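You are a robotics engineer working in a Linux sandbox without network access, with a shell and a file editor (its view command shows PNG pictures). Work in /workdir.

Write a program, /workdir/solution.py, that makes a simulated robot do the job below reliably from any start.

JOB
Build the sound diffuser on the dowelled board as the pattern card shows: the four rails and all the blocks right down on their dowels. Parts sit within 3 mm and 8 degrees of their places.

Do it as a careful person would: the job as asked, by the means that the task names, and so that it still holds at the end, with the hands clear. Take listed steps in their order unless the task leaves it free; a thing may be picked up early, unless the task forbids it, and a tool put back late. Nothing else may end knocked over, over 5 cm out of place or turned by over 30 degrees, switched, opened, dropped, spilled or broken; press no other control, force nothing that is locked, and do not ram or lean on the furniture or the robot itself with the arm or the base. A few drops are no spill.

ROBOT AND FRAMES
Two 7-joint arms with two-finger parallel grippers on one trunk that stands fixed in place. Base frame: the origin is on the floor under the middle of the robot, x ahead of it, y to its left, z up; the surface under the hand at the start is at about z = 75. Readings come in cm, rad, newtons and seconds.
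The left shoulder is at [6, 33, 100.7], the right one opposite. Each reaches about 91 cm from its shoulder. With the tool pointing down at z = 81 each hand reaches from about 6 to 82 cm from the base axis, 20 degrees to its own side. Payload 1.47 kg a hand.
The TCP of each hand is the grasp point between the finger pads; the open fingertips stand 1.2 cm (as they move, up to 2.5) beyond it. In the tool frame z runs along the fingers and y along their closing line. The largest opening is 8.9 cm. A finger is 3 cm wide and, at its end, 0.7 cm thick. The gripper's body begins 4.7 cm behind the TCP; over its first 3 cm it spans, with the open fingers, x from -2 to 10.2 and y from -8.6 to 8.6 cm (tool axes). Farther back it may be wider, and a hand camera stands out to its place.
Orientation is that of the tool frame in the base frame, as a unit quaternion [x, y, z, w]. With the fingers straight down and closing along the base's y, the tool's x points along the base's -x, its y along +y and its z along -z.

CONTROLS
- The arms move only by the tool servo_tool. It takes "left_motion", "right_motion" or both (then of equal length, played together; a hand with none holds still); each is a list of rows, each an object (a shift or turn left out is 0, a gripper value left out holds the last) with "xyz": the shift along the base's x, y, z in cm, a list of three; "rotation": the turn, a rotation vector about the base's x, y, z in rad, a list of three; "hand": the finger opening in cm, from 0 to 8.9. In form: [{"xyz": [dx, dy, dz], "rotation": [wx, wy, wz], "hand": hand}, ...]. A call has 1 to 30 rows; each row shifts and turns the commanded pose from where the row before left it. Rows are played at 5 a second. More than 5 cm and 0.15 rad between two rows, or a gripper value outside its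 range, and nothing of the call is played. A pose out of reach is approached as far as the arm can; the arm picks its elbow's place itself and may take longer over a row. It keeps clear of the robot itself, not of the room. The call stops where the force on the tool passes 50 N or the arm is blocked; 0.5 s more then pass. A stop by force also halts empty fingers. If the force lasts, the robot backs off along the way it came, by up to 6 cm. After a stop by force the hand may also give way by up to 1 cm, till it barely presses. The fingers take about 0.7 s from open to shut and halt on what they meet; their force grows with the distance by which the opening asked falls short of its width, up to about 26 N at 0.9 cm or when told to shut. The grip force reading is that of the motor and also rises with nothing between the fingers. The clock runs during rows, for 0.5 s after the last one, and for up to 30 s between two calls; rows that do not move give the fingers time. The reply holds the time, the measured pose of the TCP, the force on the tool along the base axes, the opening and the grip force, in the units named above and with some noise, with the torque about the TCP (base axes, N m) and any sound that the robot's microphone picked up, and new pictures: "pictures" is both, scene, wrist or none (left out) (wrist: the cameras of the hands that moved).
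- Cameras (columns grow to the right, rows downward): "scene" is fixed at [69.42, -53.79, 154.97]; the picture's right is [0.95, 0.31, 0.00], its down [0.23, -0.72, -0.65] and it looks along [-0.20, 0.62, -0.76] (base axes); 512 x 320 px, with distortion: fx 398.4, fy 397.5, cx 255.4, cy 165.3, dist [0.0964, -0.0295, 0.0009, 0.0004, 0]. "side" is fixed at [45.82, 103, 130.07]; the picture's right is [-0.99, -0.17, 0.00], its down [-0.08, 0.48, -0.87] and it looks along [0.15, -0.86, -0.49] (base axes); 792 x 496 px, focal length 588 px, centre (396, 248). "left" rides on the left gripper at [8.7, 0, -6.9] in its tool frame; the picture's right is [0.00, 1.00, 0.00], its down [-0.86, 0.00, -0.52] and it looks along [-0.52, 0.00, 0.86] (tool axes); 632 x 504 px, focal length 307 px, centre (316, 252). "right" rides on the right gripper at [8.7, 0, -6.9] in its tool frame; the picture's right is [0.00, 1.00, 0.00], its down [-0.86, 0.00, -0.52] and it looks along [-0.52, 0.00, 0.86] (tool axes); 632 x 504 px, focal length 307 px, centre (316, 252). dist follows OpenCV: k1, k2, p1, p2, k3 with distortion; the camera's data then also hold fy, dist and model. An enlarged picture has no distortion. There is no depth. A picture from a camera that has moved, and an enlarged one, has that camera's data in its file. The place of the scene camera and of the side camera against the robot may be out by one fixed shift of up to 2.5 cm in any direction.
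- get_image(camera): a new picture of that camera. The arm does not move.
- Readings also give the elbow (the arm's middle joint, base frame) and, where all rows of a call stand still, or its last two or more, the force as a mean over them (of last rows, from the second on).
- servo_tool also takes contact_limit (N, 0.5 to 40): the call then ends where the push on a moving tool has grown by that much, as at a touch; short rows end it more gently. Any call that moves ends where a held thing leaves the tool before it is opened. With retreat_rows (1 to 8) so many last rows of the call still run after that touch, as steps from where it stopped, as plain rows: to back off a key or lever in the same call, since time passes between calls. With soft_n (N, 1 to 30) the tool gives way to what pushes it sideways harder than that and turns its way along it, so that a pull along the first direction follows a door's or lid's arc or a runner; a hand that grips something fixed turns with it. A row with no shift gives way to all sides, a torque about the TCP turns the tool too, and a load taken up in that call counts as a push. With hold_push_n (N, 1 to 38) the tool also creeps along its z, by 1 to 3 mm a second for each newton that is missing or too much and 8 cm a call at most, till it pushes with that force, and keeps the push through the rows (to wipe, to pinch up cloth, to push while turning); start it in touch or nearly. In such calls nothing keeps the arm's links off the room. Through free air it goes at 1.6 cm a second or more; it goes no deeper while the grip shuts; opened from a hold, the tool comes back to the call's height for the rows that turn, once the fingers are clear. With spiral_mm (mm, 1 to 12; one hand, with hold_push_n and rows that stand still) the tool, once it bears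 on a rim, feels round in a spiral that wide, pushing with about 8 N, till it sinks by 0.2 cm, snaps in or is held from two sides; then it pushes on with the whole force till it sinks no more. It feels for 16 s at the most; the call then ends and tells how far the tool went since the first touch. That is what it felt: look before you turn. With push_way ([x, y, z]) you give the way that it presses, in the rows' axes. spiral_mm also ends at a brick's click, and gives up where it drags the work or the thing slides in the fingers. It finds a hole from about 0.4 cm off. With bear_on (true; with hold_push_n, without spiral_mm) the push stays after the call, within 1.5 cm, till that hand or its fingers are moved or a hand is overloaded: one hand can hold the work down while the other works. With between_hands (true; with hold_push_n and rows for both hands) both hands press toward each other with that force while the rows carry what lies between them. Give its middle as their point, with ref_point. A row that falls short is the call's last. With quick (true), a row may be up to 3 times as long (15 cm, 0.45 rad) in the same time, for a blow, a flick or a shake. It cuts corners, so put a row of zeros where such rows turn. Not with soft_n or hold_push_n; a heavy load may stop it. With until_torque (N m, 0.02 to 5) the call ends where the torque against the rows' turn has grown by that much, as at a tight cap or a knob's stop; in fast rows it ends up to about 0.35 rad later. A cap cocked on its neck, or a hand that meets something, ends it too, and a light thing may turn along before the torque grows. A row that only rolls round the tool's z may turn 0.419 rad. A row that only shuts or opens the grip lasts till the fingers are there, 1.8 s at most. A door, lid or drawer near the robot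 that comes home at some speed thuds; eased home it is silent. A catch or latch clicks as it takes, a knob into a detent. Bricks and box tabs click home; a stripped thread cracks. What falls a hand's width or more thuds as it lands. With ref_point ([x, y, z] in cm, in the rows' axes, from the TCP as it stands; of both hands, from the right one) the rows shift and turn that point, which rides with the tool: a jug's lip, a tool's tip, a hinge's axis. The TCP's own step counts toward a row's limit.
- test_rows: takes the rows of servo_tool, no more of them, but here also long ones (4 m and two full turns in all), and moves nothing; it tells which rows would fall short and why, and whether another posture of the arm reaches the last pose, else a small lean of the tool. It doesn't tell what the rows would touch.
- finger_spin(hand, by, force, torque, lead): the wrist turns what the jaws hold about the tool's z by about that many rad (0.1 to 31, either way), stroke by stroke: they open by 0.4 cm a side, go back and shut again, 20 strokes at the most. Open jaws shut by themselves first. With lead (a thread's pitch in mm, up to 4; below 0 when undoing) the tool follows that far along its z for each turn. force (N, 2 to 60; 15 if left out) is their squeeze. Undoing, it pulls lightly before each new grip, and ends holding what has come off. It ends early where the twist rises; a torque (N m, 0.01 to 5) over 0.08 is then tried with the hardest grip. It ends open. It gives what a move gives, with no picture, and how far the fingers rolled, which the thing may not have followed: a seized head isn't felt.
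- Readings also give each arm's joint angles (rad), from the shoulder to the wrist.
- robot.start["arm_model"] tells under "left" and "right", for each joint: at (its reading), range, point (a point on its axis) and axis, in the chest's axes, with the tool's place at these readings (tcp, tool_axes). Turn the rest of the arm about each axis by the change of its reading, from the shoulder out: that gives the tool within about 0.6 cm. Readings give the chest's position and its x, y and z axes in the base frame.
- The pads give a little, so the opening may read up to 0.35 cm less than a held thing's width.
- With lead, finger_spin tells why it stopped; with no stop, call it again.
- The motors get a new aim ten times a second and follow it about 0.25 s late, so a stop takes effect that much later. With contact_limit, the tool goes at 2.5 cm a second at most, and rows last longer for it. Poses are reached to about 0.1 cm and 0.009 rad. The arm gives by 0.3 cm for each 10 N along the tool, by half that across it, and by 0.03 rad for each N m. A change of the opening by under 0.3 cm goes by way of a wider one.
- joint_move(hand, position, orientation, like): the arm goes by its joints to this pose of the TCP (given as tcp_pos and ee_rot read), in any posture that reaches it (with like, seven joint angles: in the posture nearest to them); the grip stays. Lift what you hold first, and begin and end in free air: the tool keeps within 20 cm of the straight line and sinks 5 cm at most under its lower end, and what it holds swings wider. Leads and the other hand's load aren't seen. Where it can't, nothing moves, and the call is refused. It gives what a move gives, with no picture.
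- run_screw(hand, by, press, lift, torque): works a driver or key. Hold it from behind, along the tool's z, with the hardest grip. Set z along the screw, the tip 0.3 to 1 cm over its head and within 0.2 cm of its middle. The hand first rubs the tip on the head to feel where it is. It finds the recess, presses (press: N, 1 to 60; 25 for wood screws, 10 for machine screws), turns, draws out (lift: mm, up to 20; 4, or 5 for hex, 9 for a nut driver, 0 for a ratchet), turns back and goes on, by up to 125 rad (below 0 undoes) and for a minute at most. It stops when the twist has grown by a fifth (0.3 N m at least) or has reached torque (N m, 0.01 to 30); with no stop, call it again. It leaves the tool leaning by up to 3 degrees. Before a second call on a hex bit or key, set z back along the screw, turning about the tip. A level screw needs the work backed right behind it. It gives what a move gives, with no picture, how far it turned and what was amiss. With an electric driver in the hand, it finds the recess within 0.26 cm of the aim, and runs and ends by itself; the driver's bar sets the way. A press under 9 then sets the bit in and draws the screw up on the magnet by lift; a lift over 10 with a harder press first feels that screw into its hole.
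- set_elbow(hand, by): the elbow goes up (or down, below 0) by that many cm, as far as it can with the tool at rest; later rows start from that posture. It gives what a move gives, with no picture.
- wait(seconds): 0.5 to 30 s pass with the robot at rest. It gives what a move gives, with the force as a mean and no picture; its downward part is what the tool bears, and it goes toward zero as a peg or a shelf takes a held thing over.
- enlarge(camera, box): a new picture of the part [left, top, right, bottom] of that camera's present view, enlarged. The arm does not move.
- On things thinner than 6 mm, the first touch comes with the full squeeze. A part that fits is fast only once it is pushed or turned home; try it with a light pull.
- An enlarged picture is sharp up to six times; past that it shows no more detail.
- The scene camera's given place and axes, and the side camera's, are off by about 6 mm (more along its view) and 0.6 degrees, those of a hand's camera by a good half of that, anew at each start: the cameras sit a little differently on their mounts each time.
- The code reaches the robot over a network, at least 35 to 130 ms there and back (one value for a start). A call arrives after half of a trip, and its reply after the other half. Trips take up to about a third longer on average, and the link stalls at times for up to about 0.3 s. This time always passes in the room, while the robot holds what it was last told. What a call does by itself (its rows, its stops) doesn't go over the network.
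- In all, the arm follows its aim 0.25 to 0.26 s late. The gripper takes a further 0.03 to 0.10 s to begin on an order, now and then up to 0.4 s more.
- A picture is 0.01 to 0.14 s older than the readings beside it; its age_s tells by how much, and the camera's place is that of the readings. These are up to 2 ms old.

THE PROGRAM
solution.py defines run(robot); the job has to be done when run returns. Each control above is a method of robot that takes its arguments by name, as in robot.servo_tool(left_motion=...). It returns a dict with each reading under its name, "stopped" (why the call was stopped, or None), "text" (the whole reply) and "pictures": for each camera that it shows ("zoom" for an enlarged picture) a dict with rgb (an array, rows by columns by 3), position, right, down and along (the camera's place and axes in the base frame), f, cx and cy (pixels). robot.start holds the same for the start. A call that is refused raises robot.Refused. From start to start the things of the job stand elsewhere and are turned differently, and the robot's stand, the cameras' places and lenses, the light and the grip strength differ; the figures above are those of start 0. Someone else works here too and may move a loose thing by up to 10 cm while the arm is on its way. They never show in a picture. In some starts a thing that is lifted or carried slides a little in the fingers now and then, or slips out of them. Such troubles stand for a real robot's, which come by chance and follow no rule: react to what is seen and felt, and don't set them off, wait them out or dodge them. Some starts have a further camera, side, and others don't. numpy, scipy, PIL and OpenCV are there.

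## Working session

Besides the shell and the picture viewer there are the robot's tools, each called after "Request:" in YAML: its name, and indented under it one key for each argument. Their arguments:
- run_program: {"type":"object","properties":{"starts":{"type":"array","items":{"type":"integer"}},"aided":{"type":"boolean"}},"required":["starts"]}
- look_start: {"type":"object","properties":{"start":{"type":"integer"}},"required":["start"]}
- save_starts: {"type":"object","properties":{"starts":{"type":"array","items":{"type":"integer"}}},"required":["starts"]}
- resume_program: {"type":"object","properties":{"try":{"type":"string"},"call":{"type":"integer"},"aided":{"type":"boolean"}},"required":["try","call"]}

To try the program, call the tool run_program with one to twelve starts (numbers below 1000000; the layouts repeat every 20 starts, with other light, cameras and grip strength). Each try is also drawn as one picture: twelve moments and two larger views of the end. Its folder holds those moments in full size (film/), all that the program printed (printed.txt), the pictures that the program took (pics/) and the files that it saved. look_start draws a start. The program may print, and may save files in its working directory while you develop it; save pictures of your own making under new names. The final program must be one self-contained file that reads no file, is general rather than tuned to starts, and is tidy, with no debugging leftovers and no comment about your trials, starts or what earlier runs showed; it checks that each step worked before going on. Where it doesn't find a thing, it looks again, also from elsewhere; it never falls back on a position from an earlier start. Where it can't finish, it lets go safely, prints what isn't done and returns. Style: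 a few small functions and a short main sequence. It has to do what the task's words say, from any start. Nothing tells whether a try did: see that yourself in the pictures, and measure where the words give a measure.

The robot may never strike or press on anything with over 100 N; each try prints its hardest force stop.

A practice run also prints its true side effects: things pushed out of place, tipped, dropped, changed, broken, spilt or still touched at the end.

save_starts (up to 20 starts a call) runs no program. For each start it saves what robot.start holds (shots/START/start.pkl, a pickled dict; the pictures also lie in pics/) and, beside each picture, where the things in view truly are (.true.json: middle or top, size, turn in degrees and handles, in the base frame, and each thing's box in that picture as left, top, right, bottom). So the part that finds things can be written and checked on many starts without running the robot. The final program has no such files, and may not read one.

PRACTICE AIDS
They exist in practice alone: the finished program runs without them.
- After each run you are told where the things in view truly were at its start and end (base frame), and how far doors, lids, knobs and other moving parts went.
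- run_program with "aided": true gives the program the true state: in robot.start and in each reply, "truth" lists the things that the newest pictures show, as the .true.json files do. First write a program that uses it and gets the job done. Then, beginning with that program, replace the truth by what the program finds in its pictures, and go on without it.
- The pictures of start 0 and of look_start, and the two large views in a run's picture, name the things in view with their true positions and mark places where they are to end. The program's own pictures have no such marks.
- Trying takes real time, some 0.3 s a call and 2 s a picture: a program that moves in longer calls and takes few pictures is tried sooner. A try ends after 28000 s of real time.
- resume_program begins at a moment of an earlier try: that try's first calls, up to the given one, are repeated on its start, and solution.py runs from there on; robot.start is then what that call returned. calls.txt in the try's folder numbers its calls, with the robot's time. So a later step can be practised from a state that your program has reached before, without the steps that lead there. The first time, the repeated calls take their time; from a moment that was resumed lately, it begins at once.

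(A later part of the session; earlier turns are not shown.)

View /workdir/pics/a.png

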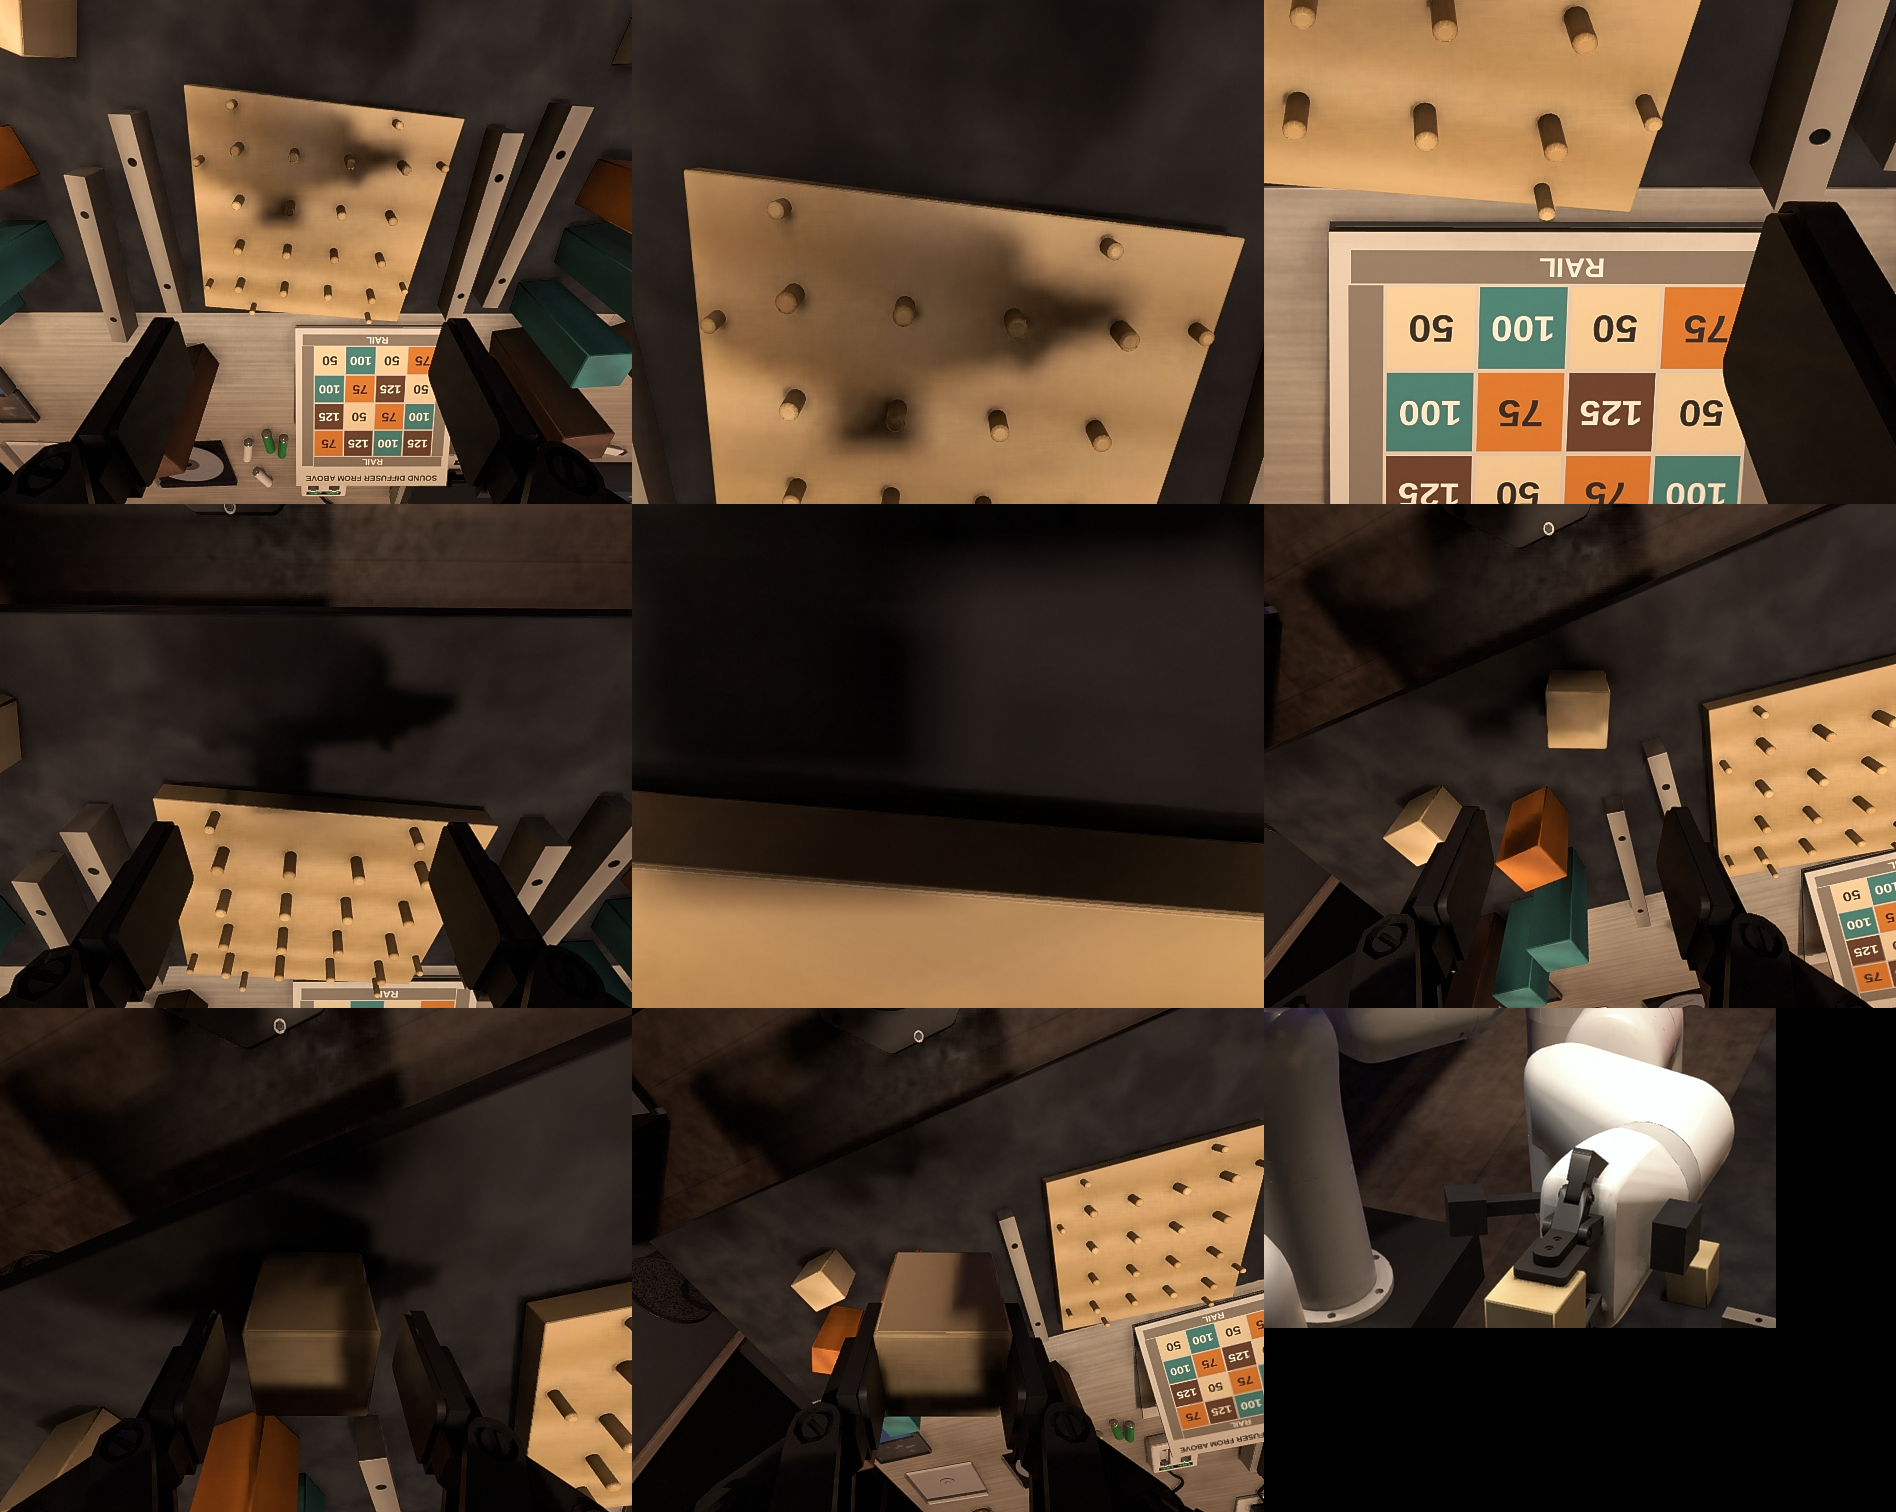

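```bash
cd /workdir; df -h . | tail -1; python3 - <<'E'
import re,numpy as np
s=None;B={}
for l in open('dump.txt'):
    if l.startswith('---'): s=int(l.split()[1]);B[s]=[];continue
    m=re.match(r'\s+(.*?) \[(.*?)\] \[(.*?)\] (\S+)',l)
    B[s].append((m[1],eval(m[2]),float(m[4])))
for s,T in B.items():
    b=np.array(T[0][1][:2])
    rel=np.array([np.array(t[1][:2])-b for t in T[1:]])
    dl=[np.hypot(t[1][0]-6,t[1][1]-33) for t in T[1:]]
    bl=np.array([t[1][:2] for t in T[5:]]);D=np.linalg.norm(bl[:,None]-bl,axis=2)+99*np.eye(len(bl))
    print(s,b,'rel',rel.min(0).round(1),rel.max(0).round(1),'n beyond left',sum(d>68 for d in dl),'right->board',round(np.hypot(b[0]-6,b[1]+33),1),'mind',D.min().round(1))
E
cat > solution.py <<'E'
import numpy as np, pickle
from scipy.spatial.transform import Rotation as Rot
DOWN=Rot.from_quat([0,1,0,0])
LOG=[]
def pose(yaw,tilt=0): return Rot.from_euler('z',yaw,degrees=True)*Rot.from_euler('y',tilt,degrees=True)*DOWN
class R:
    def __init__(s,robot):
        s.r=robot; s.last=robot.start; s.yaw={'left':0,'right':0}; s.tilt={'left':0,'right':0}
    def move(s,h,p,yaw=None,tilt=0,hand=None,step=4.0,still=2,**kw):
        p0=np.array(s.last[h+'_tcp_pos']); r0=Rot.from_quat(s.last[h+'_ee_rot']); p=np.array(p,float)
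        yaw=s.yaw[h] if yaw is None else yaw
        n=int(max(1,np.ceil(np.linalg.norm(p-p0)/step),np.ceil(np.hypot(yaw-s.yaw[h],tilt-s.tilt[h])/8)))
        rows=[]
        for i in range(1,n+1):
            r=pose(s.yaw[h]+(yaw-s.yaw[h])*i/n,s.tilt[h]+(tilt-s.tilt[h])*i/n)
            rows.append({'xyz':list((p-p0)/n),'rotation':list((r*r0.inv()).as_rotvec())}); r0=r
        rows+=[{'xyz':[0,0,0]} for i in range(still)]
        if hand is not None: rows[0]['hand']=hand
        while rows:
            s.last=s.r.servo_tool(**{h+'_motion':rows[:30]},**kw); rows=rows[30:]
        s.yaw[h]=yaw; s.tilt[h]=tilt
        L=s.last
        print(h,'to',np.round(p,2),yaw,tilt,'err',np.round(L[h+'_tcp_pos']-p,2),np.round((Rot.from_quat(L[h+'_ee_rot'])*r.inv()).as_rotvec(),4),L['stopped'],L[h+'_joint angles'],L['time'])
    def pic(s,cam,box=None,tag=''):
        r=s.r.get_image(camera=cam) if box is None else s.r.enlarge(camera=cam,box=box)
        p=list(r['pictures'].values())[0]
        LOG.append((tag,cam,box,p,{k:v for k,v in s.last.items() if k!='pictures'},r.get('truth')))
        return p
def run(robot):
    b=R(robot)
    B=np.array([t for t in robot.start['truth'] if 'board' in t['name']][0]['centre'][:2])
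    b.move('right',[35,-35,108],-20)
    for yaw,tilt,z,off in [(10,0,100,0),(90,0,100,0),(180,0,100,0),(270,0,100,0),(270,0,92,3),(180,20,96,4),(90,20,96,4)]:
        u=np.array([np.cos(np.radians(yaw)),np.sin(np.radians(yaw))])
        b.move('left',[*(B+off*u),z],yaw,tilt)
        b.pic('left',tag='cal')
        if z<99: b.pic('left',[158,60,474,312],tag='calz')
    # gripper shape
    b.move('left',[50,10,105],90,0,hand=8.9)
    b.move('right',[45,-15,112],-270+0,-50)
    b.pic('right',tag='g_side')
    b.move('left',[50,10,105],180,0)
    b.pic('right',tag='g_front')
    b.move('left',[50,10,105],180,0,hand=5.5,still=4)
    b.pic('right',tag='g_front')
    b.pic('side',tag='g_sidecam')
    b.move('left',[50,10,105],270,0,hand=3,still=4)
    b.pic('right',tag='g_front')
    b.move('left',[50,10,105],270,0,hand=8.9,still=4)
    b.pic('right',tag='g_front')
    print(robot.test_rows(left_motion=[{'xyz':[60,0,0]}]))
    print(robot.test_rows(left_motion=[{'xyz':[5,0,0]},{'rotation':[0,0,2.5]}]))
    print(robot.test_rows(left_motion=[{'xyz':[5,0,0]}]))
    pickle.dump(LOG,open('log.pkl','wb'))
E
```

```text
/dev/vda        252G  1.5G   80G   2% /
0 [55.8 18. ] rel [-15.5 -37.8] [ 8.9 38.8] n beyond left 1 right->board 71.3 mind 6.1
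1 [49.9 22.8] rel [-15.3 -36.3] [ 6.8 39.6] n beyond left 0 right->board 71.0 mind 7.7
2 [53.6  8.5] rel [-13.6 -44.8] [ 8.  37.5] n beyond left 4 right->board 63.2 mind 8.1
3 [54.9 24.7] rel [-15.2 -38.1] [ 9.6 33.5] n beyond left 0 right->board 75.6 mind 6.8
4 [50.  17.3] rel [-14.5 -37.2] [ 5.5 41.1] n beyond left 0 right->board 66.8 mind 6.6
5 [55.  23.9] rel [-14.5 -45.3] [ 7.8 37.8] n beyond left 0 right->board 75.1 mind 6.4
6 [41.1 17.6] rel [-16.5 -47.1] [ 2.9 45.8] n beyond left 1 right->board 61.6 mind 6.5
7 [45.1 11.4] rel [-15.6 -34.7] [ 7.  40.1] n beyond left 0 right->board 59.2 mind 6.8
8 [49.4 19.4] rel [-14.5 -41.2] [ 6.  38.9] n beyond left 0 right->board 68.0 mind 8.0
9 [47.7 18.9] rel [-12.3 -44.2] [10.1 36.3] n beyond left 1 right->board 66.6 mind 7.3
10 [48.7 29.4] rel [-14.3 -34.4] [11.1 34.1] n beyond left 0 right->board 75.6 mind 7.7
11 [51.5 13. ] rel [-13.7 -37.5] [ 8.5 42.5] n beyond left 1 right->board 64.7 mind 6.3
12 [45.5 28.9] rel [-14.6 -35.8] [ 8.4 36.2] n beyond left 0 right->board 73.4 mind 7.1
13 [52.1  9.3] rel [-17.1 -38.5] [ 5.1 36. ] n beyond left 3 right->board 62.6 mind 6.5
14 [44.6 18.8] rel [-13.9 -38.6] [ 4.7 36.4] n beyond left 0 right->board 64.6 mind 6.2
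15 [53.6 22.3] rel [-13.9 -39.5] [11.  35.5] n beyond left 1 right->board 73.0 mind 6.6
16 [49.4 17.6] rel [-14.1 -39.6] [ 6.2 36.8] n beyond left 0 right->board 66.7 mind 7.5
17 [48.7 29.6] rel [-12.7 -41.6] [ 9.6 39. ] n beyond left 0 right->board 75.8 mind 7.2
18 [41.8 13.7] rel [-17.9 -36.3] [ 3.4 36.7] n beyond left 0 right->board 58.8 mind 7.1
19 [44.3 13.2] rel [-12.  -38.6] [ 8.7 43.9] n beyond left 1 right->board 60.0 mind 6.5
```

Request:
run_program:
  starts: [0,6]
  aided: true

```text
start 0: the program ran to its end; ended at 44 s after 34 calls; force stops 0; side effects: none; picture: runs/003_start0/film.png
truly, at the start (base frame, cm): dowelled board middle [55.8, 18.0, 76.7], turned -96.0 degrees; edge rail middle [55.0, 36.6, 76.3], turned -3.0 degrees; edge rail middle [56.8, 32.8, 76.3], turned 0.0 degrees; edge rail middle [55.7, 4.0, 76.3], turned -1.0 degrees; edge rail middle [60.1, -2.0, 76.3], turned -7.0 degrees; short diffuser block middle [50.7, 56.8, 77.5], turned -81.0 degrees; short diffuser block middle [41.0, 41.9, 77.5], turned -90.0 degrees; short diffuser block middle [40.3, -0.3, 77.5], turned -112.0 degrees; short diffuser block middle [45.9, -17.2, 77.5], turned -83.0 degrees; middle diffuser block middle [58.9, 56.3, 78.8], turned -64.0 degrees; middle diffuser block middle [52.0, 44.2, 78.8], turned -93.0 degrees; middle diffuser block middle [49.8, -8.0, 78.8], turned -81.0 degrees; middle diffuser block middle [53.7, -19.8, 78.8], turned -124.0 degrees; long diffuser block middle [64.7, 42.2, 80.0], turned -85.0 degrees; long diffuser block middle [58.1, 44.5, 80.0], turned -81.0 degrees; long diffuser block middle [57.9, -9.1, 80.0], turned -89.0 degrees
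truly, at the end (base frame, cm): dowelled board middle [55.8, 18.0, 76.7], turned -96.0 degrees; edge rail middle [55.0, 36.6, 76.3], turned -3.0 degrees; edge rail middle [56.8, 32.8, 76.3], turned 0.0 degrees; edge rail middle [55.7, 4.0, 76.3], turned -1.0 degrees; edge rail middle [60.1, -2.0, 76.3], turned -7.0 degrees; short diffuser block middle [50.7, 56.8, 77.5], turned -81.0 degrees; short diffuser block middle [41.0, 41.9, 77.5], turned -90.0 degrees; short diffuser block middle [40.3, -0.3, 77.5], turned -112.0 degrees; short diffuser block middle [45.9, -17.2, 77.5], turned -83.0 degrees; middle diffuser block middle [58.9, 56.3, 78.8], turned -64.0 degrees; middle diffuser block middle [52.0, 44.2, 78.8], turned -93.0 degrees; middle diffuser block middle [49.8, -8.0, 78.8], turned -81.0 degrees; middle diffuser block middle [53.7, -19.8, 78.8], turned -124.0 degrees; long diffuser block middle [64.7, 42.2, 80.0], turned -85.0 degrees; long diffuser block middle [58.1, 44.5, 80.0], turned -81.0 degrees; long diffuser block middle [57.9, -9.1, 80.0], turned -89.0 degrees
]}, {'name': 'long diffuser block', 'centre': [57.9, -9.1, 80.0], 'size': [4.1, 4.1, 10.0], 'yaw': -89.0, 'tilt': 0, 'foot_top_z': [75.0, 85.0]}], 'pictures': {}}
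{'stopped': None, 'text': 'every row is in reach', 'every row is in reach': '', 'truth': [{'name': 'dowelled board', 'centre': [55.8, 18.0, 76.7], 'size': [20.6, 20.6, 3.5], 'yaw': -96.0, 'tilt': 0, 'foot_top_z': [75.0, 78.5]}, {'name': 'edge rail', 'centre': [55.0, 36.6, 76.3], 'size': [18.8, 1.6, 2.6], 'yaw': -3.0, 'tilt': 0, 'foot_top_z': [75.0, 77.6]}, {'name': 'edge rail', 'centre': [56.8, 32.8, 76.3], 'size': [18.8, 1.6, 2.6], 'yaw': 0.0, 'tilt': 0, 'foot_top_z': [75.0, 77.6]}, {'name': 'edge rail', 'centre': [55.7, 4.0, 76.3], 'size': [18.8, 1.6, 2.6], 'yaw': -1.0, 'tilt': 0, 'foot_top_z': [75.0, 77.6]}, {'name': 'edge rail', 'centre': [60.1, -2.0, 76.3], 'size': [18.8, 1.6, 2.6], 'yaw': -7.0, 'tilt': 0, 'foot_top_z': [75.0, 77.6]}, {'name': 'short diffuser block', 'centre': [50.7, 56.8, 77.5], 'size': [4.1, 4.1, 5.0], 'yaw': -81.0, 'tilt': 0, 'foot_top_z': [75.0, 80.0]}, {'name': 'short diffuser block', 'centre': [41.0, 41.9, 77.5], 'size': [4.1, 4.1, 5.0], 'yaw': -90.0, 'tilt': 0, 'foot_top_z': [75.0, 80.0]}, {'name': 'short diffuser block', 'centre': [40.3, -0.3, 77.5], 'size': [4.1, 4.1, 5.0], 'yaw': -112.0, 'tilt': 0, 'foot_top_z': [75.0, 80.0]}, {'name': 'short diffuser block', 'centre': [45.9, -17.2, 77.5], 'size': [4.1, 4.1, 5.0], 'yaw': -83.0, 'tilt': 0, 'foot_top_z': [75.0, 80.0]}, {'name': 'middle diffuser block', 'centre': [58.9, 56.3, 78.8], 'size': [4.1, 4.1, 7.5], 'yaw': -64.0, 'tilt': 0, 'foot_top_z': [75.0, 82.5]}, {'name': 'middle diffuser block', 'centre': [52.0, 44.2, 78.8], 'size': [4.1, 4.1, 7.5], 'yaw': -93.0, 'tilt': 0, 'foot_top_z': [75.0, 82.5]}, {'name': 'middle diffuser block', 'centre': [49.8, -8.0, 78.8], 'size': [4.1, 4.1, 7.5], 'yaw': -81.0, 'tilt': 0, 'foot_top_z': [75.0, 82.5]}, {'name': 'middle diffuser block', 'centre': [53.7, -19.8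, 78.8], 'size': [4.1, 4.1, 7.5], 'yaw': -124.0, 'tilt': 0, 'foot_top_z': [75.0, 82.5]}, {'name': 'long diffuser block', 'centre': [64.7, 42.2, 80.0], 'size': [4.1, 4.1, 10.0], 'yaw': -85.0, 'tilt': 0, 'foot_top_z': [75.0, 85.0]}, {'name': 'long diffuser block', 'centre': [58.1, 44.5, 80.0], 'size': [4.1, 4.1, 10.0], 'yaw': -81.0, 'tilt': 0, 'foot_top_z': [75.0, 85.0]}, {'name': 'long diffuser block', 'centre': [57.9, -9.1, 80.0], 'size': [4.1, 4.1, 10.0], 'yaw': -89.0, 'tilt': 0, 'foot_top_z': [75.0, 85.0]}], 'pictures': {}}

start 6: the program ran to its end; ended at 45 s after 34 calls; force stops 0; side effects: none; picture: runs/003_start6/film.png
truly, at the start (base frame, cm): dowelled board middle [41.1, 17.6, 76.7], turned -96.0 degrees; edge rail middle [40.8, 36.9, 76.3], turned 1.0 degrees; edge rail middle [38.5, 31.8, 76.3], turned 2.0 degrees; edge rail middle [40.9, 3.4, 76.3], turned 1.0 degrees; edge rail middle [42.9, -0.6, 76.3], turned -3.0 degrees; short diffuser block middle [29.1, 63.4, 77.5], turned -22.0 degrees; short diffuser block middle [24.6, 33.5, 77.5], turned -109.0 degrees; short diffuser block middle [35.7, -11.5, 77.5], turned -87.0 degrees; short diffuser block middle [35.8, -29.5, 77.5], turned 18.0 degrees; middle diffuser block middle [37.1, 50.4, 78.8], turned -95.0 degrees; middle diffuser block middle [35.3, 43.4, 78.8], turned -91.0 degrees; middle diffuser block middle [25.1, -0.2, 78.8], turned -101.0 degrees; middle diffuser block middle [33.5, -17.6, 78.8], turned -95.0 degrees; long diffuser block middle [44.0, 51.1, 80.0], turned -105.0 degrees; long diffuser block middle [42.7, 43.1, 80.0], turned -101.0 degrees; long diffuser block middle [43.3, -8.4, 80.0], turned -80.0 degrees
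truly, at the end (base frame, cm): dowelled board middle [41.1, 17.6, 76.7], turned -96.0 degrees; edge rail middle [40.8, 36.9, 76.3], turned 1.0 degrees; edge rail middle [38.5, 31.8, 76.3], turned 2.0 degrees; edge rail middle [40.9, 3.4, 76.3], turned 1.0 degrees; edge rail middle [42.9, -0.6, 76.3], turned -3.0 degrees; short diffuser block middle [29.1, 63.4, 77.5], turned -22.0 degrees; short diffuser block middle [24.6, 33.5, 77.5], turned -109.0 degrees; short diffuser block middle [35.7, -11.5, 77.5], turned -87.0 degrees; short diffuser block middle [35.8, -29.5, 77.5], turned 18.0 degrees; middle diffuser block middle [37.1, 50.4, 78.8], turned -95.0 degrees; middle diffuser block middle [35.3, 43.4, 78.8], turned -91.0 degrees; middle diffuser block middle [25.1, -0.2, 78.8], turned -101.0 degrees; middle diffuser block middle [33.5, -17.6, 78.8], turned -95.0 degrees; long diffuser block middle [44.0, 51.1, 80.0], turned -105.0 degrees; long diffuser block middle [42.7, 43.1, 80.0], turned -101.0 degrees; long diffuser block middle [43.3, -8.4, 80.0], turned -80.0 degrees
]}, {'name': 'long diffuser block', 'centre': [43.3, -8.4, 80.0], 'size': [4.1, 4.1, 10.0], 'yaw': -80.0, 'tilt': 0, 'foot_top_z': [75.0, 85.0]}], 'pictures': {}}
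{'stopped': None, 'text': 'every row is in reach', 'every row is in reach': '', 'truth': [{'name': 'dowelled board', 'centre': [41.1, 17.6, 76.7], 'size': [20.6, 20.6, 3.5], 'yaw': -96.0, 'tilt': 0, 'foot_top_z': [75.0, 78.5]}, {'name': 'edge rail', 'centre': [40.8, 36.9, 76.3], 'size': [18.8, 1.6, 2.6], 'yaw': 1.0, 'tilt': 0, 'foot_top_z': [75.0, 77.6]}, {'name': 'edge rail', 'centre': [38.5, 31.8, 76.3], 'size': [18.8, 1.6, 2.6], 'yaw': 2.0, 'tilt': 0, 'foot_top_z': [75.0, 77.6]}, {'name': 'edge rail', 'centre': [40.9, 3.4, 76.3], 'size': [18.8, 1.6, 2.6], 'yaw': 1.0, 'tilt': 0, 'foot_top_z': [75.0, 77.6]}, {'name': 'edge rail', 'centre': [42.9, -0.6, 76.3], 'size': [18.8, 1.6, 2.6], 'yaw': -3.0, 'tilt': 0, 'foot_top_z': [75.0, 77.6]}, {'name': 'short diffuser block', 'centre': [29.1, 63.4, 77.5], 'size': [4.1, 4.1, 5.0], 'yaw': -22.0, 'tilt': 0, 'foot_top_z': [75.0, 80.0]}, {'name': 'short diffuser block', 'centre': [24.6, 33.5, 77.5], 'size': [4.1, 4.1, 5.0], 'yaw': -109.0, 'tilt': 0, 'foot_top_z': [75.0, 80.0]}, {'name': 'short diffuser block', 'centre': [35.7, -11.5, 77.5], 'size': [4.1, 4.1, 5.0], 'yaw': -87.0, 'tilt': 0, 'foot_top_z': [75.0, 80.0]}, {'name': 'short diffuser block', 'centre': [35.8, -29.5, 77.5], 'size': [4.1, 4.1, 5.0], 'yaw': 18.0, 'tilt': 0, 'foot_top_z': [75.0, 80.0]}, {'name': 'middle diffuser block', 'centre': [37.1, 50.4, 78.8], 'size': [4.1, 4.1, 7.5], 'yaw': -95.0, 'tilt': 0, 'foot_top_z': [75.0, 82.5]}, {'name': 'middle diffuser block', 'centre': [35.3, 43.4, 78.8], 'size': [4.1, 4.1, 7.5], 'yaw': -91.0, 'tilt': 0, 'foot_top_z': [75.0, 82.5]}, {'name': 'middle diffuser block', 'centre': [25.1, -0.2, 78.8], 'size': [4.1, 4.1, 7.5], 'yaw': -101.0, 'tilt': 0, 'foot_top_z': [75.0, 82.5]}, {'name': 'middle diffuser block', 'centre': [33.5, -17.6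, 78.8], 'size': [4.1, 4.1, 7.5], 'yaw': -95.0, 'tilt': 0, 'foot_top_z': [75.0, 82.5]}, {'name': 'long diffuser block', 'centre': [44.0, 51.1, 80.0], 'size': [4.1, 4.1, 10.0], 'yaw': -105.0, 'tilt': 0, 'foot_top_z': [75.0, 85.0]}, {'name': 'long diffuser block', 'centre': [42.7, 43.1, 80.0], 'size': [4.1, 4.1, 10.0], 'yaw': -101.0, 'tilt': 0, 'foot_top_z': [75.0, 85.0]}, {'name': 'long diffuser block', 'centre': [43.3, -8.4, 80.0], 'size': [4.1, 4.1, 10.0], 'yaw': -80.0, 'tilt': 0, 'foot_top_z': [75.0, 85.0]}], 'pictures': {}}
```

```bash
cd /workdir; sed "s/'truth'.*//" runs/003_start0/printed.txt | cut -c1-420; python3 - <<'E'
import pickle
from PIL import Image
L=pickle.load(open('runs/003_start0/log.pkl','rb'))
ims=[Image.fromarray(l[3]['rgb']) for l in L if l[0].startswith('g_')]
M=Image.new('RGB',(632*3,504*2))
for k,i in enumerate(ims): M.paste(i.point(lambda v:255*(v/255)**0.55).crop((0,0,632,504)),(632*(k%3),504*(k//3)))
M.save('pics/a.png')
E
```

```text
right to [ 35. -35. 108.] -20 0 err [-0.1  -0.03 -0.03] [ 0.      0.     -0.0006] None [1.035, -0.929, -0.649, 2.243, -0.51, 1.698, -2.253] 2.0
left to [ 55.8  18.  100. ] 10 0 err [ 0.01 -0.04  0.06] [ 0.0042 -0.0016 -0.0043] None [0.592, 0.157, -0.321, 1.763, 0.049, 1.23, -2.714] 3.8
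left to [ 55.8  18.  100. ] 90 0 err [ 0.06 -0.01 -0.11] [-0.0042 -0.0014  0.0057] None [0.639, 0.159, -0.377, 1.768, 0.065, 1.223, -1.321] 6.9
left to [ 55.8  18.  100. ] 180 0 err [-0.1   0.    0.02] [-0.002  0.006 -0.008] None [0.787, 0.171, -0.538, 1.763, 0.094, 1.237, 0.218] 10.4
left to [ 55.8  18.  100. ] 270 0 err [ 0.02  0.06 -0.02] [0.0028 0.0085 0.0071] None [0.86, 0.188, -0.623, 1.752, 0.115, 1.246, 1.785] 13.9
left to [55.8 15.  92. ] 270 0 err [-0.09 -0.1   0.  ] [ 0.0057 -0.0028 -0.0014] None [0.923, 0.29, -0.628, 1.876, 0.19, 1.037, 1.785] 15.5
left to [51.8 18.  96. ] 180 20 err [ 0.01  0.03 -0.02] [0.0016 0.0033 0.0023] None [0.923, -0.178, -0.559, 2.334, -0.353, 0.663, 0.606] 19.1
left to [55.8 22.  96. ] 90 20 err [-0.05  0.07 -0.05] [0.0009 0.0016 0.0011] None [1.115, 0.257, -1.129, 1.936, 0.634, 1.178, -1.847] 22.7
left to [ 50.  10. 105.] 90 0 err [-0.02  0.05  0.02] [-0.0028  0.     -0.0014] None [1.576, 0.131, -1.164, 1.737, 0.124, 1.354, -1.185] 24.9
right to [ 45. -15. 112.] -270 -50 err [-0.09  0.07 -0.16] [0.004  0.0026 0.0012] None [0.478, -0.332, -0.396, 2.147, 0.78, 1.3, 1.449] 33.0
left to [ 50.  10. 105.] 180 0 err [0.   0.04 0.03] [-0.004  0.    -0.004] None [1.768, 0.283, -1.454, 1.73, 0.29, 1.384, 0.26] 36.5
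left to [ 50.  10. 105.] 180 0 err [ 0.03 -0.09 -0.01] [0.002 0.002 0.004] None [1.751, 0.295, -1.442, 1.719, 0.297, 1.393, 0.264] 38.2
left to [ 50.  10. 105.] 270 0 err [0.04 0.07 0.03] [ 0.0014 -0.0042 -0.0028] None [1.758, 0.632, -1.682, 1.698, 0.627, 1.531, 1.59] 42.2
left to [ 50.  10. 105.] 270 0 err [0.   0.04 0.02] [-0.0014  0.0042  0.    ] None [1.749, 0.63, -1.676, 1.693, 0.627, 1.538, 1.592] 43.9
{'stopped': None, 'text': 'left hand would fall short: row 1 (row 1: the arm is stretched; short by 42.6 cm and 0.0 rad; no clear posture reaches the last pose from here)', 'left hand would fall short': 'row 1 (row 1: the arm is stretched; short by 42.6 cm and 0.0 rad; no clear posture reaches the last pose from here)', 
{'stopped': None, 'text': 'left hand would fall short: row 2 (row 2: joint 7 at its end (1 is at the shoulder); short by 0.0 cm and 0.733 rad; another posture of the arm reaches the last pose)', 'left hand would fall short': 'row 2 (row 2: joint 7 at its end (1 is at the shoulder); short by 0.0 cm and 0.733 rad; another posture of the arm reaches the last pose)', 
{'stopped': None, 'text': 'every row is in reach', 'every row is in reach': '', 
```

View /workdir/pics/a.png

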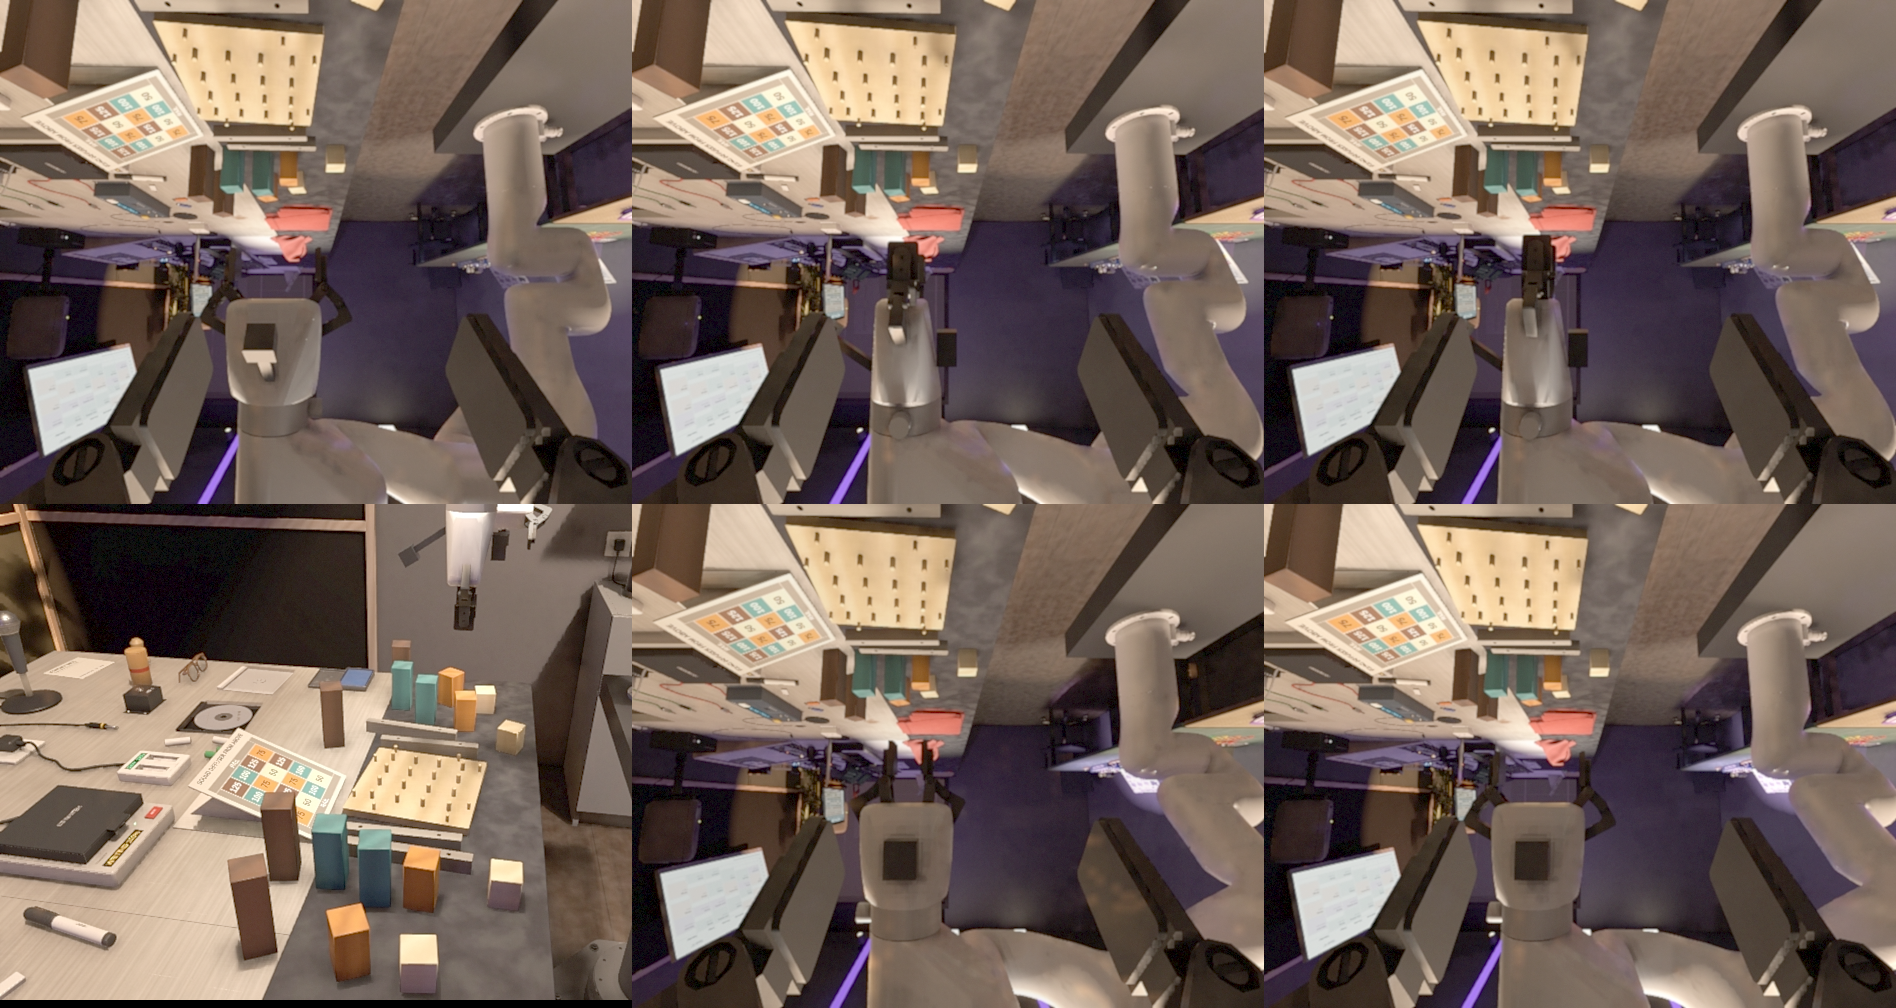

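```bash
cd /workdir; python3 - <<'E'
import pickle,numpy as np,cv2
from scipy.spatial.transform import Rotation as Rot
L=pickle.load(open('runs/003_start0/log.pkl','rb'))
G=[l for l in L if l[0].startswith('g_')]
out=[]
for k,ax in [(4,1),(5,1),(1,0),(3,0)]:
    l=G[k];p=l[3];r=l[4]
    R=Rot.from_quat(r['left_ee_rot']).as_matrix();t=np.array(r['left_tcp_pos'])
    S=22
    u,v=np.meshgrid(np.arange(-12*S,12*S)/S,np.arange(-18*S,5*S)/S)
    X=t+u[...,None]*R[:,ax]+v[...,None]*R[:,2]-p['position']
    z=X@p['along'];mx=p['cx']+p['f']*(X@p['right'])/z-.5;my=p['cy']+p['f']*(X@p['down'])/z-.5
    im=cv2.remap((255*(p['rgb']/255)**.5).astype(np.uint8),mx.astype('f4'),my.astype('f4'),cv2.INTER_CUBIC)
    for a in range(-12,13,2):
        cv2.line(im,((a+12)*S,0),((a+12)*S,9999),(0,255,0) if a else (255,0,0),1);cv2.putText(im,str(a),((a+12)*S+2,12),0,.4,(255,255,0))
    for a in range(-18,5,2):
        cv2.line(im,(0,(a+18)*S),(9999,(a+18)*S),(0,255,0) if a else (255,0,0),1);cv2.putText(im,str(a),(2,(a+18)*S-2),0,.4,(255,255,0))
    out.append(im);print(r['left_opening'],np.round((p['position']-t)@R,1))
cv2.imwrite('pics/a.png',np.vstack([np.hstack(out[:2]),np.hstack(out[2:])])[...,::-1])
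E
```

```text
3.01 [-35.9  -5.   -4.7]
8.86 [-35.8  -5.1  -4.5]
8.86 [-5.  35.9 -4.5]
5.46 [ -3.9 -93.2 -24.9]
```

View /workdir/pics/a.png

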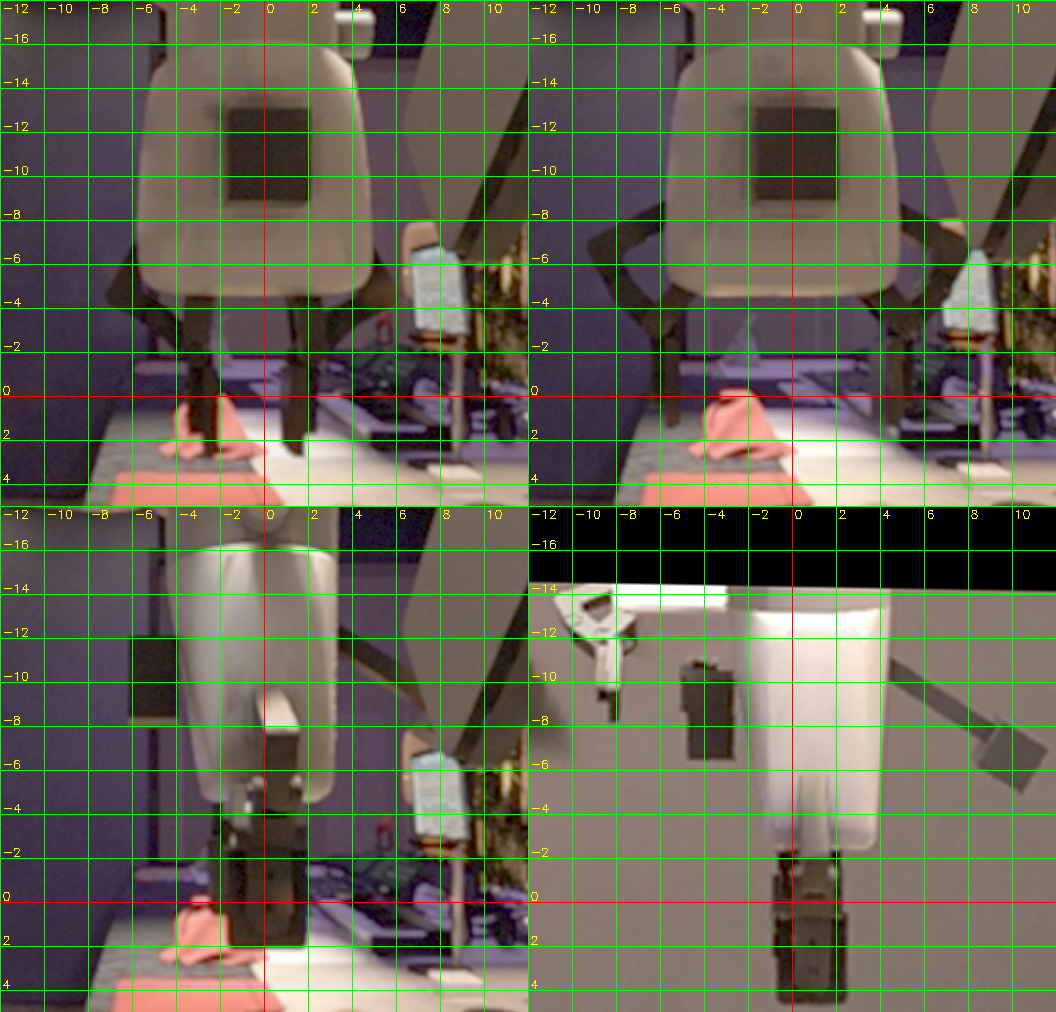

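```bash
cd /workdir; mkdir -p dev; cat > dev/geo0.py <<'E'
import pickle,sys,numpy as np,cv2
from scipy.spatial.transform import Rotation as Rot
from scipy.optimize import least_squares
def rz(a): c,s=np.cos(a),np.sin(a); return np.array([[c,-s,0],[s,c,0],[0,0,1]])
class V:
    def __init__(s,p):
        s.p=p; s.R0=np.array([p['right'],p['down'],p['along']]).T; s.t0=np.array(p['position']); s.im=cv2.GaussianBlur(p['rgb'].astype('f4'),(0,0),0.6)
    def cam(s,m): return s.R0@Rot.from_rotvec(m[3:6]).as_matrix(), s.t0+s.R0@m[:3]
    def proj(s,X,m):
        R,t=s.cam(m); Y=(X-t)@R; xy=Y[:,:2]/Y[:,2:]
        xy=xy*(1+m[7]*(xy**2).sum(1,keepdims=True))
        return xy*s.p['f']*(1+m[6])+[s.p['cx']-.5,s.p['cy']-.5]
def measure(v,p,n,w):
    d=np.arange(-w-1,w+1.01,.5); t=np.c_[-n[:,1],n[:,0]]
    prof=0
    for k in(-1,0,1):
        q=(p[:,None]+d[None,:,None]*n[:,None]+k*t[:,None]).astype('f4')
        prof=prof+cv2.remap(v.im,q[...,0],q[...,1],cv2.INTER_CUBIC)/3
    g=np.linalg.norm(prof[:,2:]-prof[:,:-2],axis=2); d=d[1:-1]
    i=g[:,1:-1].argmax(1)+1; r=np.arange(len(p)); a,b,c=g[r,i-1],g[r,i],g[r,i+1]
    ok=(b>=a)&(b>=c)&(b>8)
    return d[i]+.25*(a-c)/np.minimum(a-2*b+c,-1e-6),ok
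# params: mount 8, board x y yaw, half, top z, thickness, r, rr, dowels 24x2
def dow0():
    g=[(4.3*i,4.3*j) for i in(-1.5,-.5,.5,1.5) for j in(-1.5,-.5,.5,1.5)]
    for k in range(4):
        for a in (-5.1,6.9): g.append(tuple((rz(k*np.pi/2)@[9.5,SG*a,0])[:2]))
    return np.array(g)
def model(x,eye):
    R=rz(x[10]); c=np.array([x[8],x[9],0]); h=x[11]; top=x[12]; e=(eye-c)@R
    P=[];T=[]
    s=np.linspace(-9.5,9.5,30)
    for k in range(4):
        Q=rz(k*np.pi/2)
        P.append(np.c_[s*0+h,s,s*0+top]@Q.T);T.append(np.tile(Q[:,1],(30,1)))
        P.append(np.c_[s*0+h,s,s*0+75]@Q.T);T.append(np.tile(Q[:,1],(30,1)))
    D=x[16:].reshape(-1,2)
    for i,d in enumerate(D):
        r=x[14] if i<16 else x[15]
        u=e[:2]-d; u/=np.linalg.norm(u); w=np.array([-u[1],u[0]])
        for sg in(-1,1):
            for z in(.3,.7,1.1): P.append([[*(d+sg*r*w),top+z]]);T.append([[0,0,1]])
        for a in(-.7,0,.7):
            P.append([[*(d+r*(np.cos(a)*u+np.sin(a)*w)),top]]);T.append([[*(-np.sin(a)*u+np.cos(a)*w),0]])
    return np.vstack(P)@R.T+c,np.vstack(T)@R.T
run=sys.argv[1];SG=float(sys.argv[2])
L=[l for l in pickle.load(open(run+'/log.pkl','rb')) if l[0].startswith('cal')]
b=[t for t in L[0][5] if 'board' in t['name']][0];print(b)
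Vs=[V(l[3]) for l in L]
x=np.r_[np.zeros(8),b['centre'][:2],np.radians(b['yaw']+90),10.3,76.5,0,.4,.3,dow0().ravel()]
x0=x.copy()
for it,(w,free) in enumerate([(10,'a'),(6,'a'),(3,'a'),(8,'b'),(5,'b'),(3,'c'),(2,'c'),(2,'c')]):
    obs=[]
    for v in Vs:
        eye=v.cam(x)[1];P,T=model(x,eye);p=v.proj(P,x);t=v.proj(P+.01*T,x)-p;t/=np.linalg.norm(t,axis=1)[:,None];n=np.c_[-t[:,1],t[:,0]]
        off,ok=measure(v,p,n,w*(v.p['f']/307)**.5)
        ok&=(p[:,0]>8)&(p[:,0]<624)&(p[:,1]>8)&(p[:,1]<496)
        if v.p['f']<400: ok&=(p[:,1]<300)|(abs(p[:,0]-316)<100)
        for k in range(4): ok[60*k+30:60*k+60]=False
        if free=='a': ok[240:]=False
        else:
            D=(x[16:].reshape(-1,2)@rz(x[10])[:2,:2].T)+x[8:10]
            ok[240:]&=np.repeat(np.linalg.norm(D-eye[:2],axis=1)>6,9)
        obs.append((eye,ok,n[ok],((p*n).sum(1)+off)[ok]))
    idx={'a':[0,1,2,3,4,5,8,9,10],'b':list(range(16,64)),'c':[i for i in range(64) if i not in (13,11)]}[free]
    def res(y):
        z=x.copy();z[idx]=y
        return np.concatenate([(v.proj(model(z,e)[0][ok],z)*n).sum(1)-d for v,(e,ok,n,d) in zip(Vs,obs)]+[(z-x0)[idx]*.3])
    r=least_squares(res,x[idx],loss='cauchy',f_scale=.3 if w<4 else 1,max_nfev=6);x[idx]=r.x
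    print(it,len(r.fun),np.median(abs(r.fun)).round(3),np.round(x[:16],4),np.degrees(x[10]))
print(x[16:].reshape(-1,2).round(2).T)
ims=[]
for k in (0,5,7,9):
    v=Vs[k];P,T=model(x,v.cam(x)[1]);im=v.p['rgb'].copy()
    for q in v.proj(P,x): cv2.circle(im,tuple(np.round(q*16).astype(int)),10,(0,255,0),-1,cv2.LINE_AA,4)
    ims.append(im)
cv2.imwrite('pics/a.png',np.vstack([np.hstack(ims[:2]),np.hstack(ims[2:])])[...,::-1])
E
time python3 dev/geo0.py runs/003_start0 1
```

```text
{'name': 'dowelled board', 'centre': [55.8, 18.0, 76.7], 'size': [20.6, 20.6, 3.5], 'yaw': -96.0, 'tilt': 0, 'foot_top_z': [75.0, 78.5]}
0 1058 0.536 [ 8.87000e-02 -3.37500e-01  6.75500e-01 -3.00000e-04  8.30000e-03
 -3.10000e-03  0.00000e+00  0.00000e+00  5.57637e+01  1.79895e+01
 -1.01600e-01  1.03000e+01  7.65000e+01  0.00000e+00  4.00000e-01
  3.00000e-01] -5.819457941842313
1 1049 0.28 [ 8.79000e-02 -2.69400e-01  6.15700e-01  1.30000e-03  7.20000e-03
 -3.90000e-03  0.00000e+00  0.00000e+00  5.57570e+01  1.79933e+01
 -1.02400e-01  1.03000e+01  7.65000e+01  0.00000e+00  4.00000e-01
  3.00000e-01] -5.868613690929555
2 1052 0.153 [ 6.78000e-02 -3.24300e-01  5.89500e-01  6.00000e-04  8.20000e-03
 -5.50000e-03  0.00000e+00  0.00000e+00  5.57473e+01  1.80097e+01
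 -1.00900e-01  1.03000e+01  7.65000e+01  0.00000e+00  4.00000e-01
  3.00000e-01] -5.77889705158864
3 2730 0.321 [ 6.78000e-02 -3.24300e-01  5.89500e-01  6.00000e-04  8.20000e-03
 -5.50000e-03  0.00000e+00  0.00000e+00  5.57473e+01  1.80097e+01
 -1.00900e-01  1.03000e+01  7.65000e+01  0.00000e+00  4.00000e-01
  3.00000e-01] -5.77889705158864
4 2729 0.303 [ 6.78000e-02 -3.24300e-01  5.89500e-01  6.00000e-04  8.20000e-03
 -5.50000e-03  0.00000e+00  0.00000e+00  5.57473e+01  1.80097e+01
 -1.00900e-01  1.03000e+01  7.65000e+01  0.00000e+00  4.00000e-01
  3.00000e-01] -5.77889705158864
5 2769 0.136 [ 6.62000e-02 -1.62100e-01  3.63200e-01  6.00000e-04  7.10000e-03
 -1.30000e-03 -3.70000e-03  6.00000e-04  5.57550e+01  1.80180e+01
 -1.05200e-01  1.03000e+01  7.68553e+01  0.00000e+00  3.92900e-01
  2.93100e-01] -6.025051771120065
6 2762 0.128 [ 6.64000e-02 -1.66800e-01  3.69300e-01  4.00000e-04  7.10000e-03
 -1.30000e-03 -3.80000e-03  1.00000e-04  5.57552e+01  1.80179e+01
 -1.05100e-01  1.03000e+01  7.68551e+01  0.00000e+00  3.93300e-01
  2.93700e-01] -6.024643405334108
7 2759 0.127 [ 6.64000e-02 -1.67500e-01  3.69300e-01  4.00000e-04  7.10000e-03
 -1.30000e-03 -3.80000e-03  1.00000e-04  5.57552e+01  1.80180e+01
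 -1.05200e-01  1.03000e+01  7.68546e+01  0.00000e+00  3.93400e-01
  2.93700e-01] -6.02581748851165
[[-6.49 -6.49 -6.48 -6.48 -2.17 -2.17 -2.16 -2.17  2.15  2.15  2.15  2.15
   6.47  6.47  6.48  6.48  9.51  9.52  5.23 -6.83 -9.51 -9.52 -5.23  6.82]
 [-6.47 -2.16  2.16  6.48 -6.48 -2.16  2.15  6.48 -6.49 -2.16  2.15  6.48
  -6.49 -2.17  2.15  6.47 -5.23  6.82  9.51  9.51  5.22 -6.82 -9.51 -9.52]]
real	1m25.865s
user	1m28.806s
sys	0m0.278s
```

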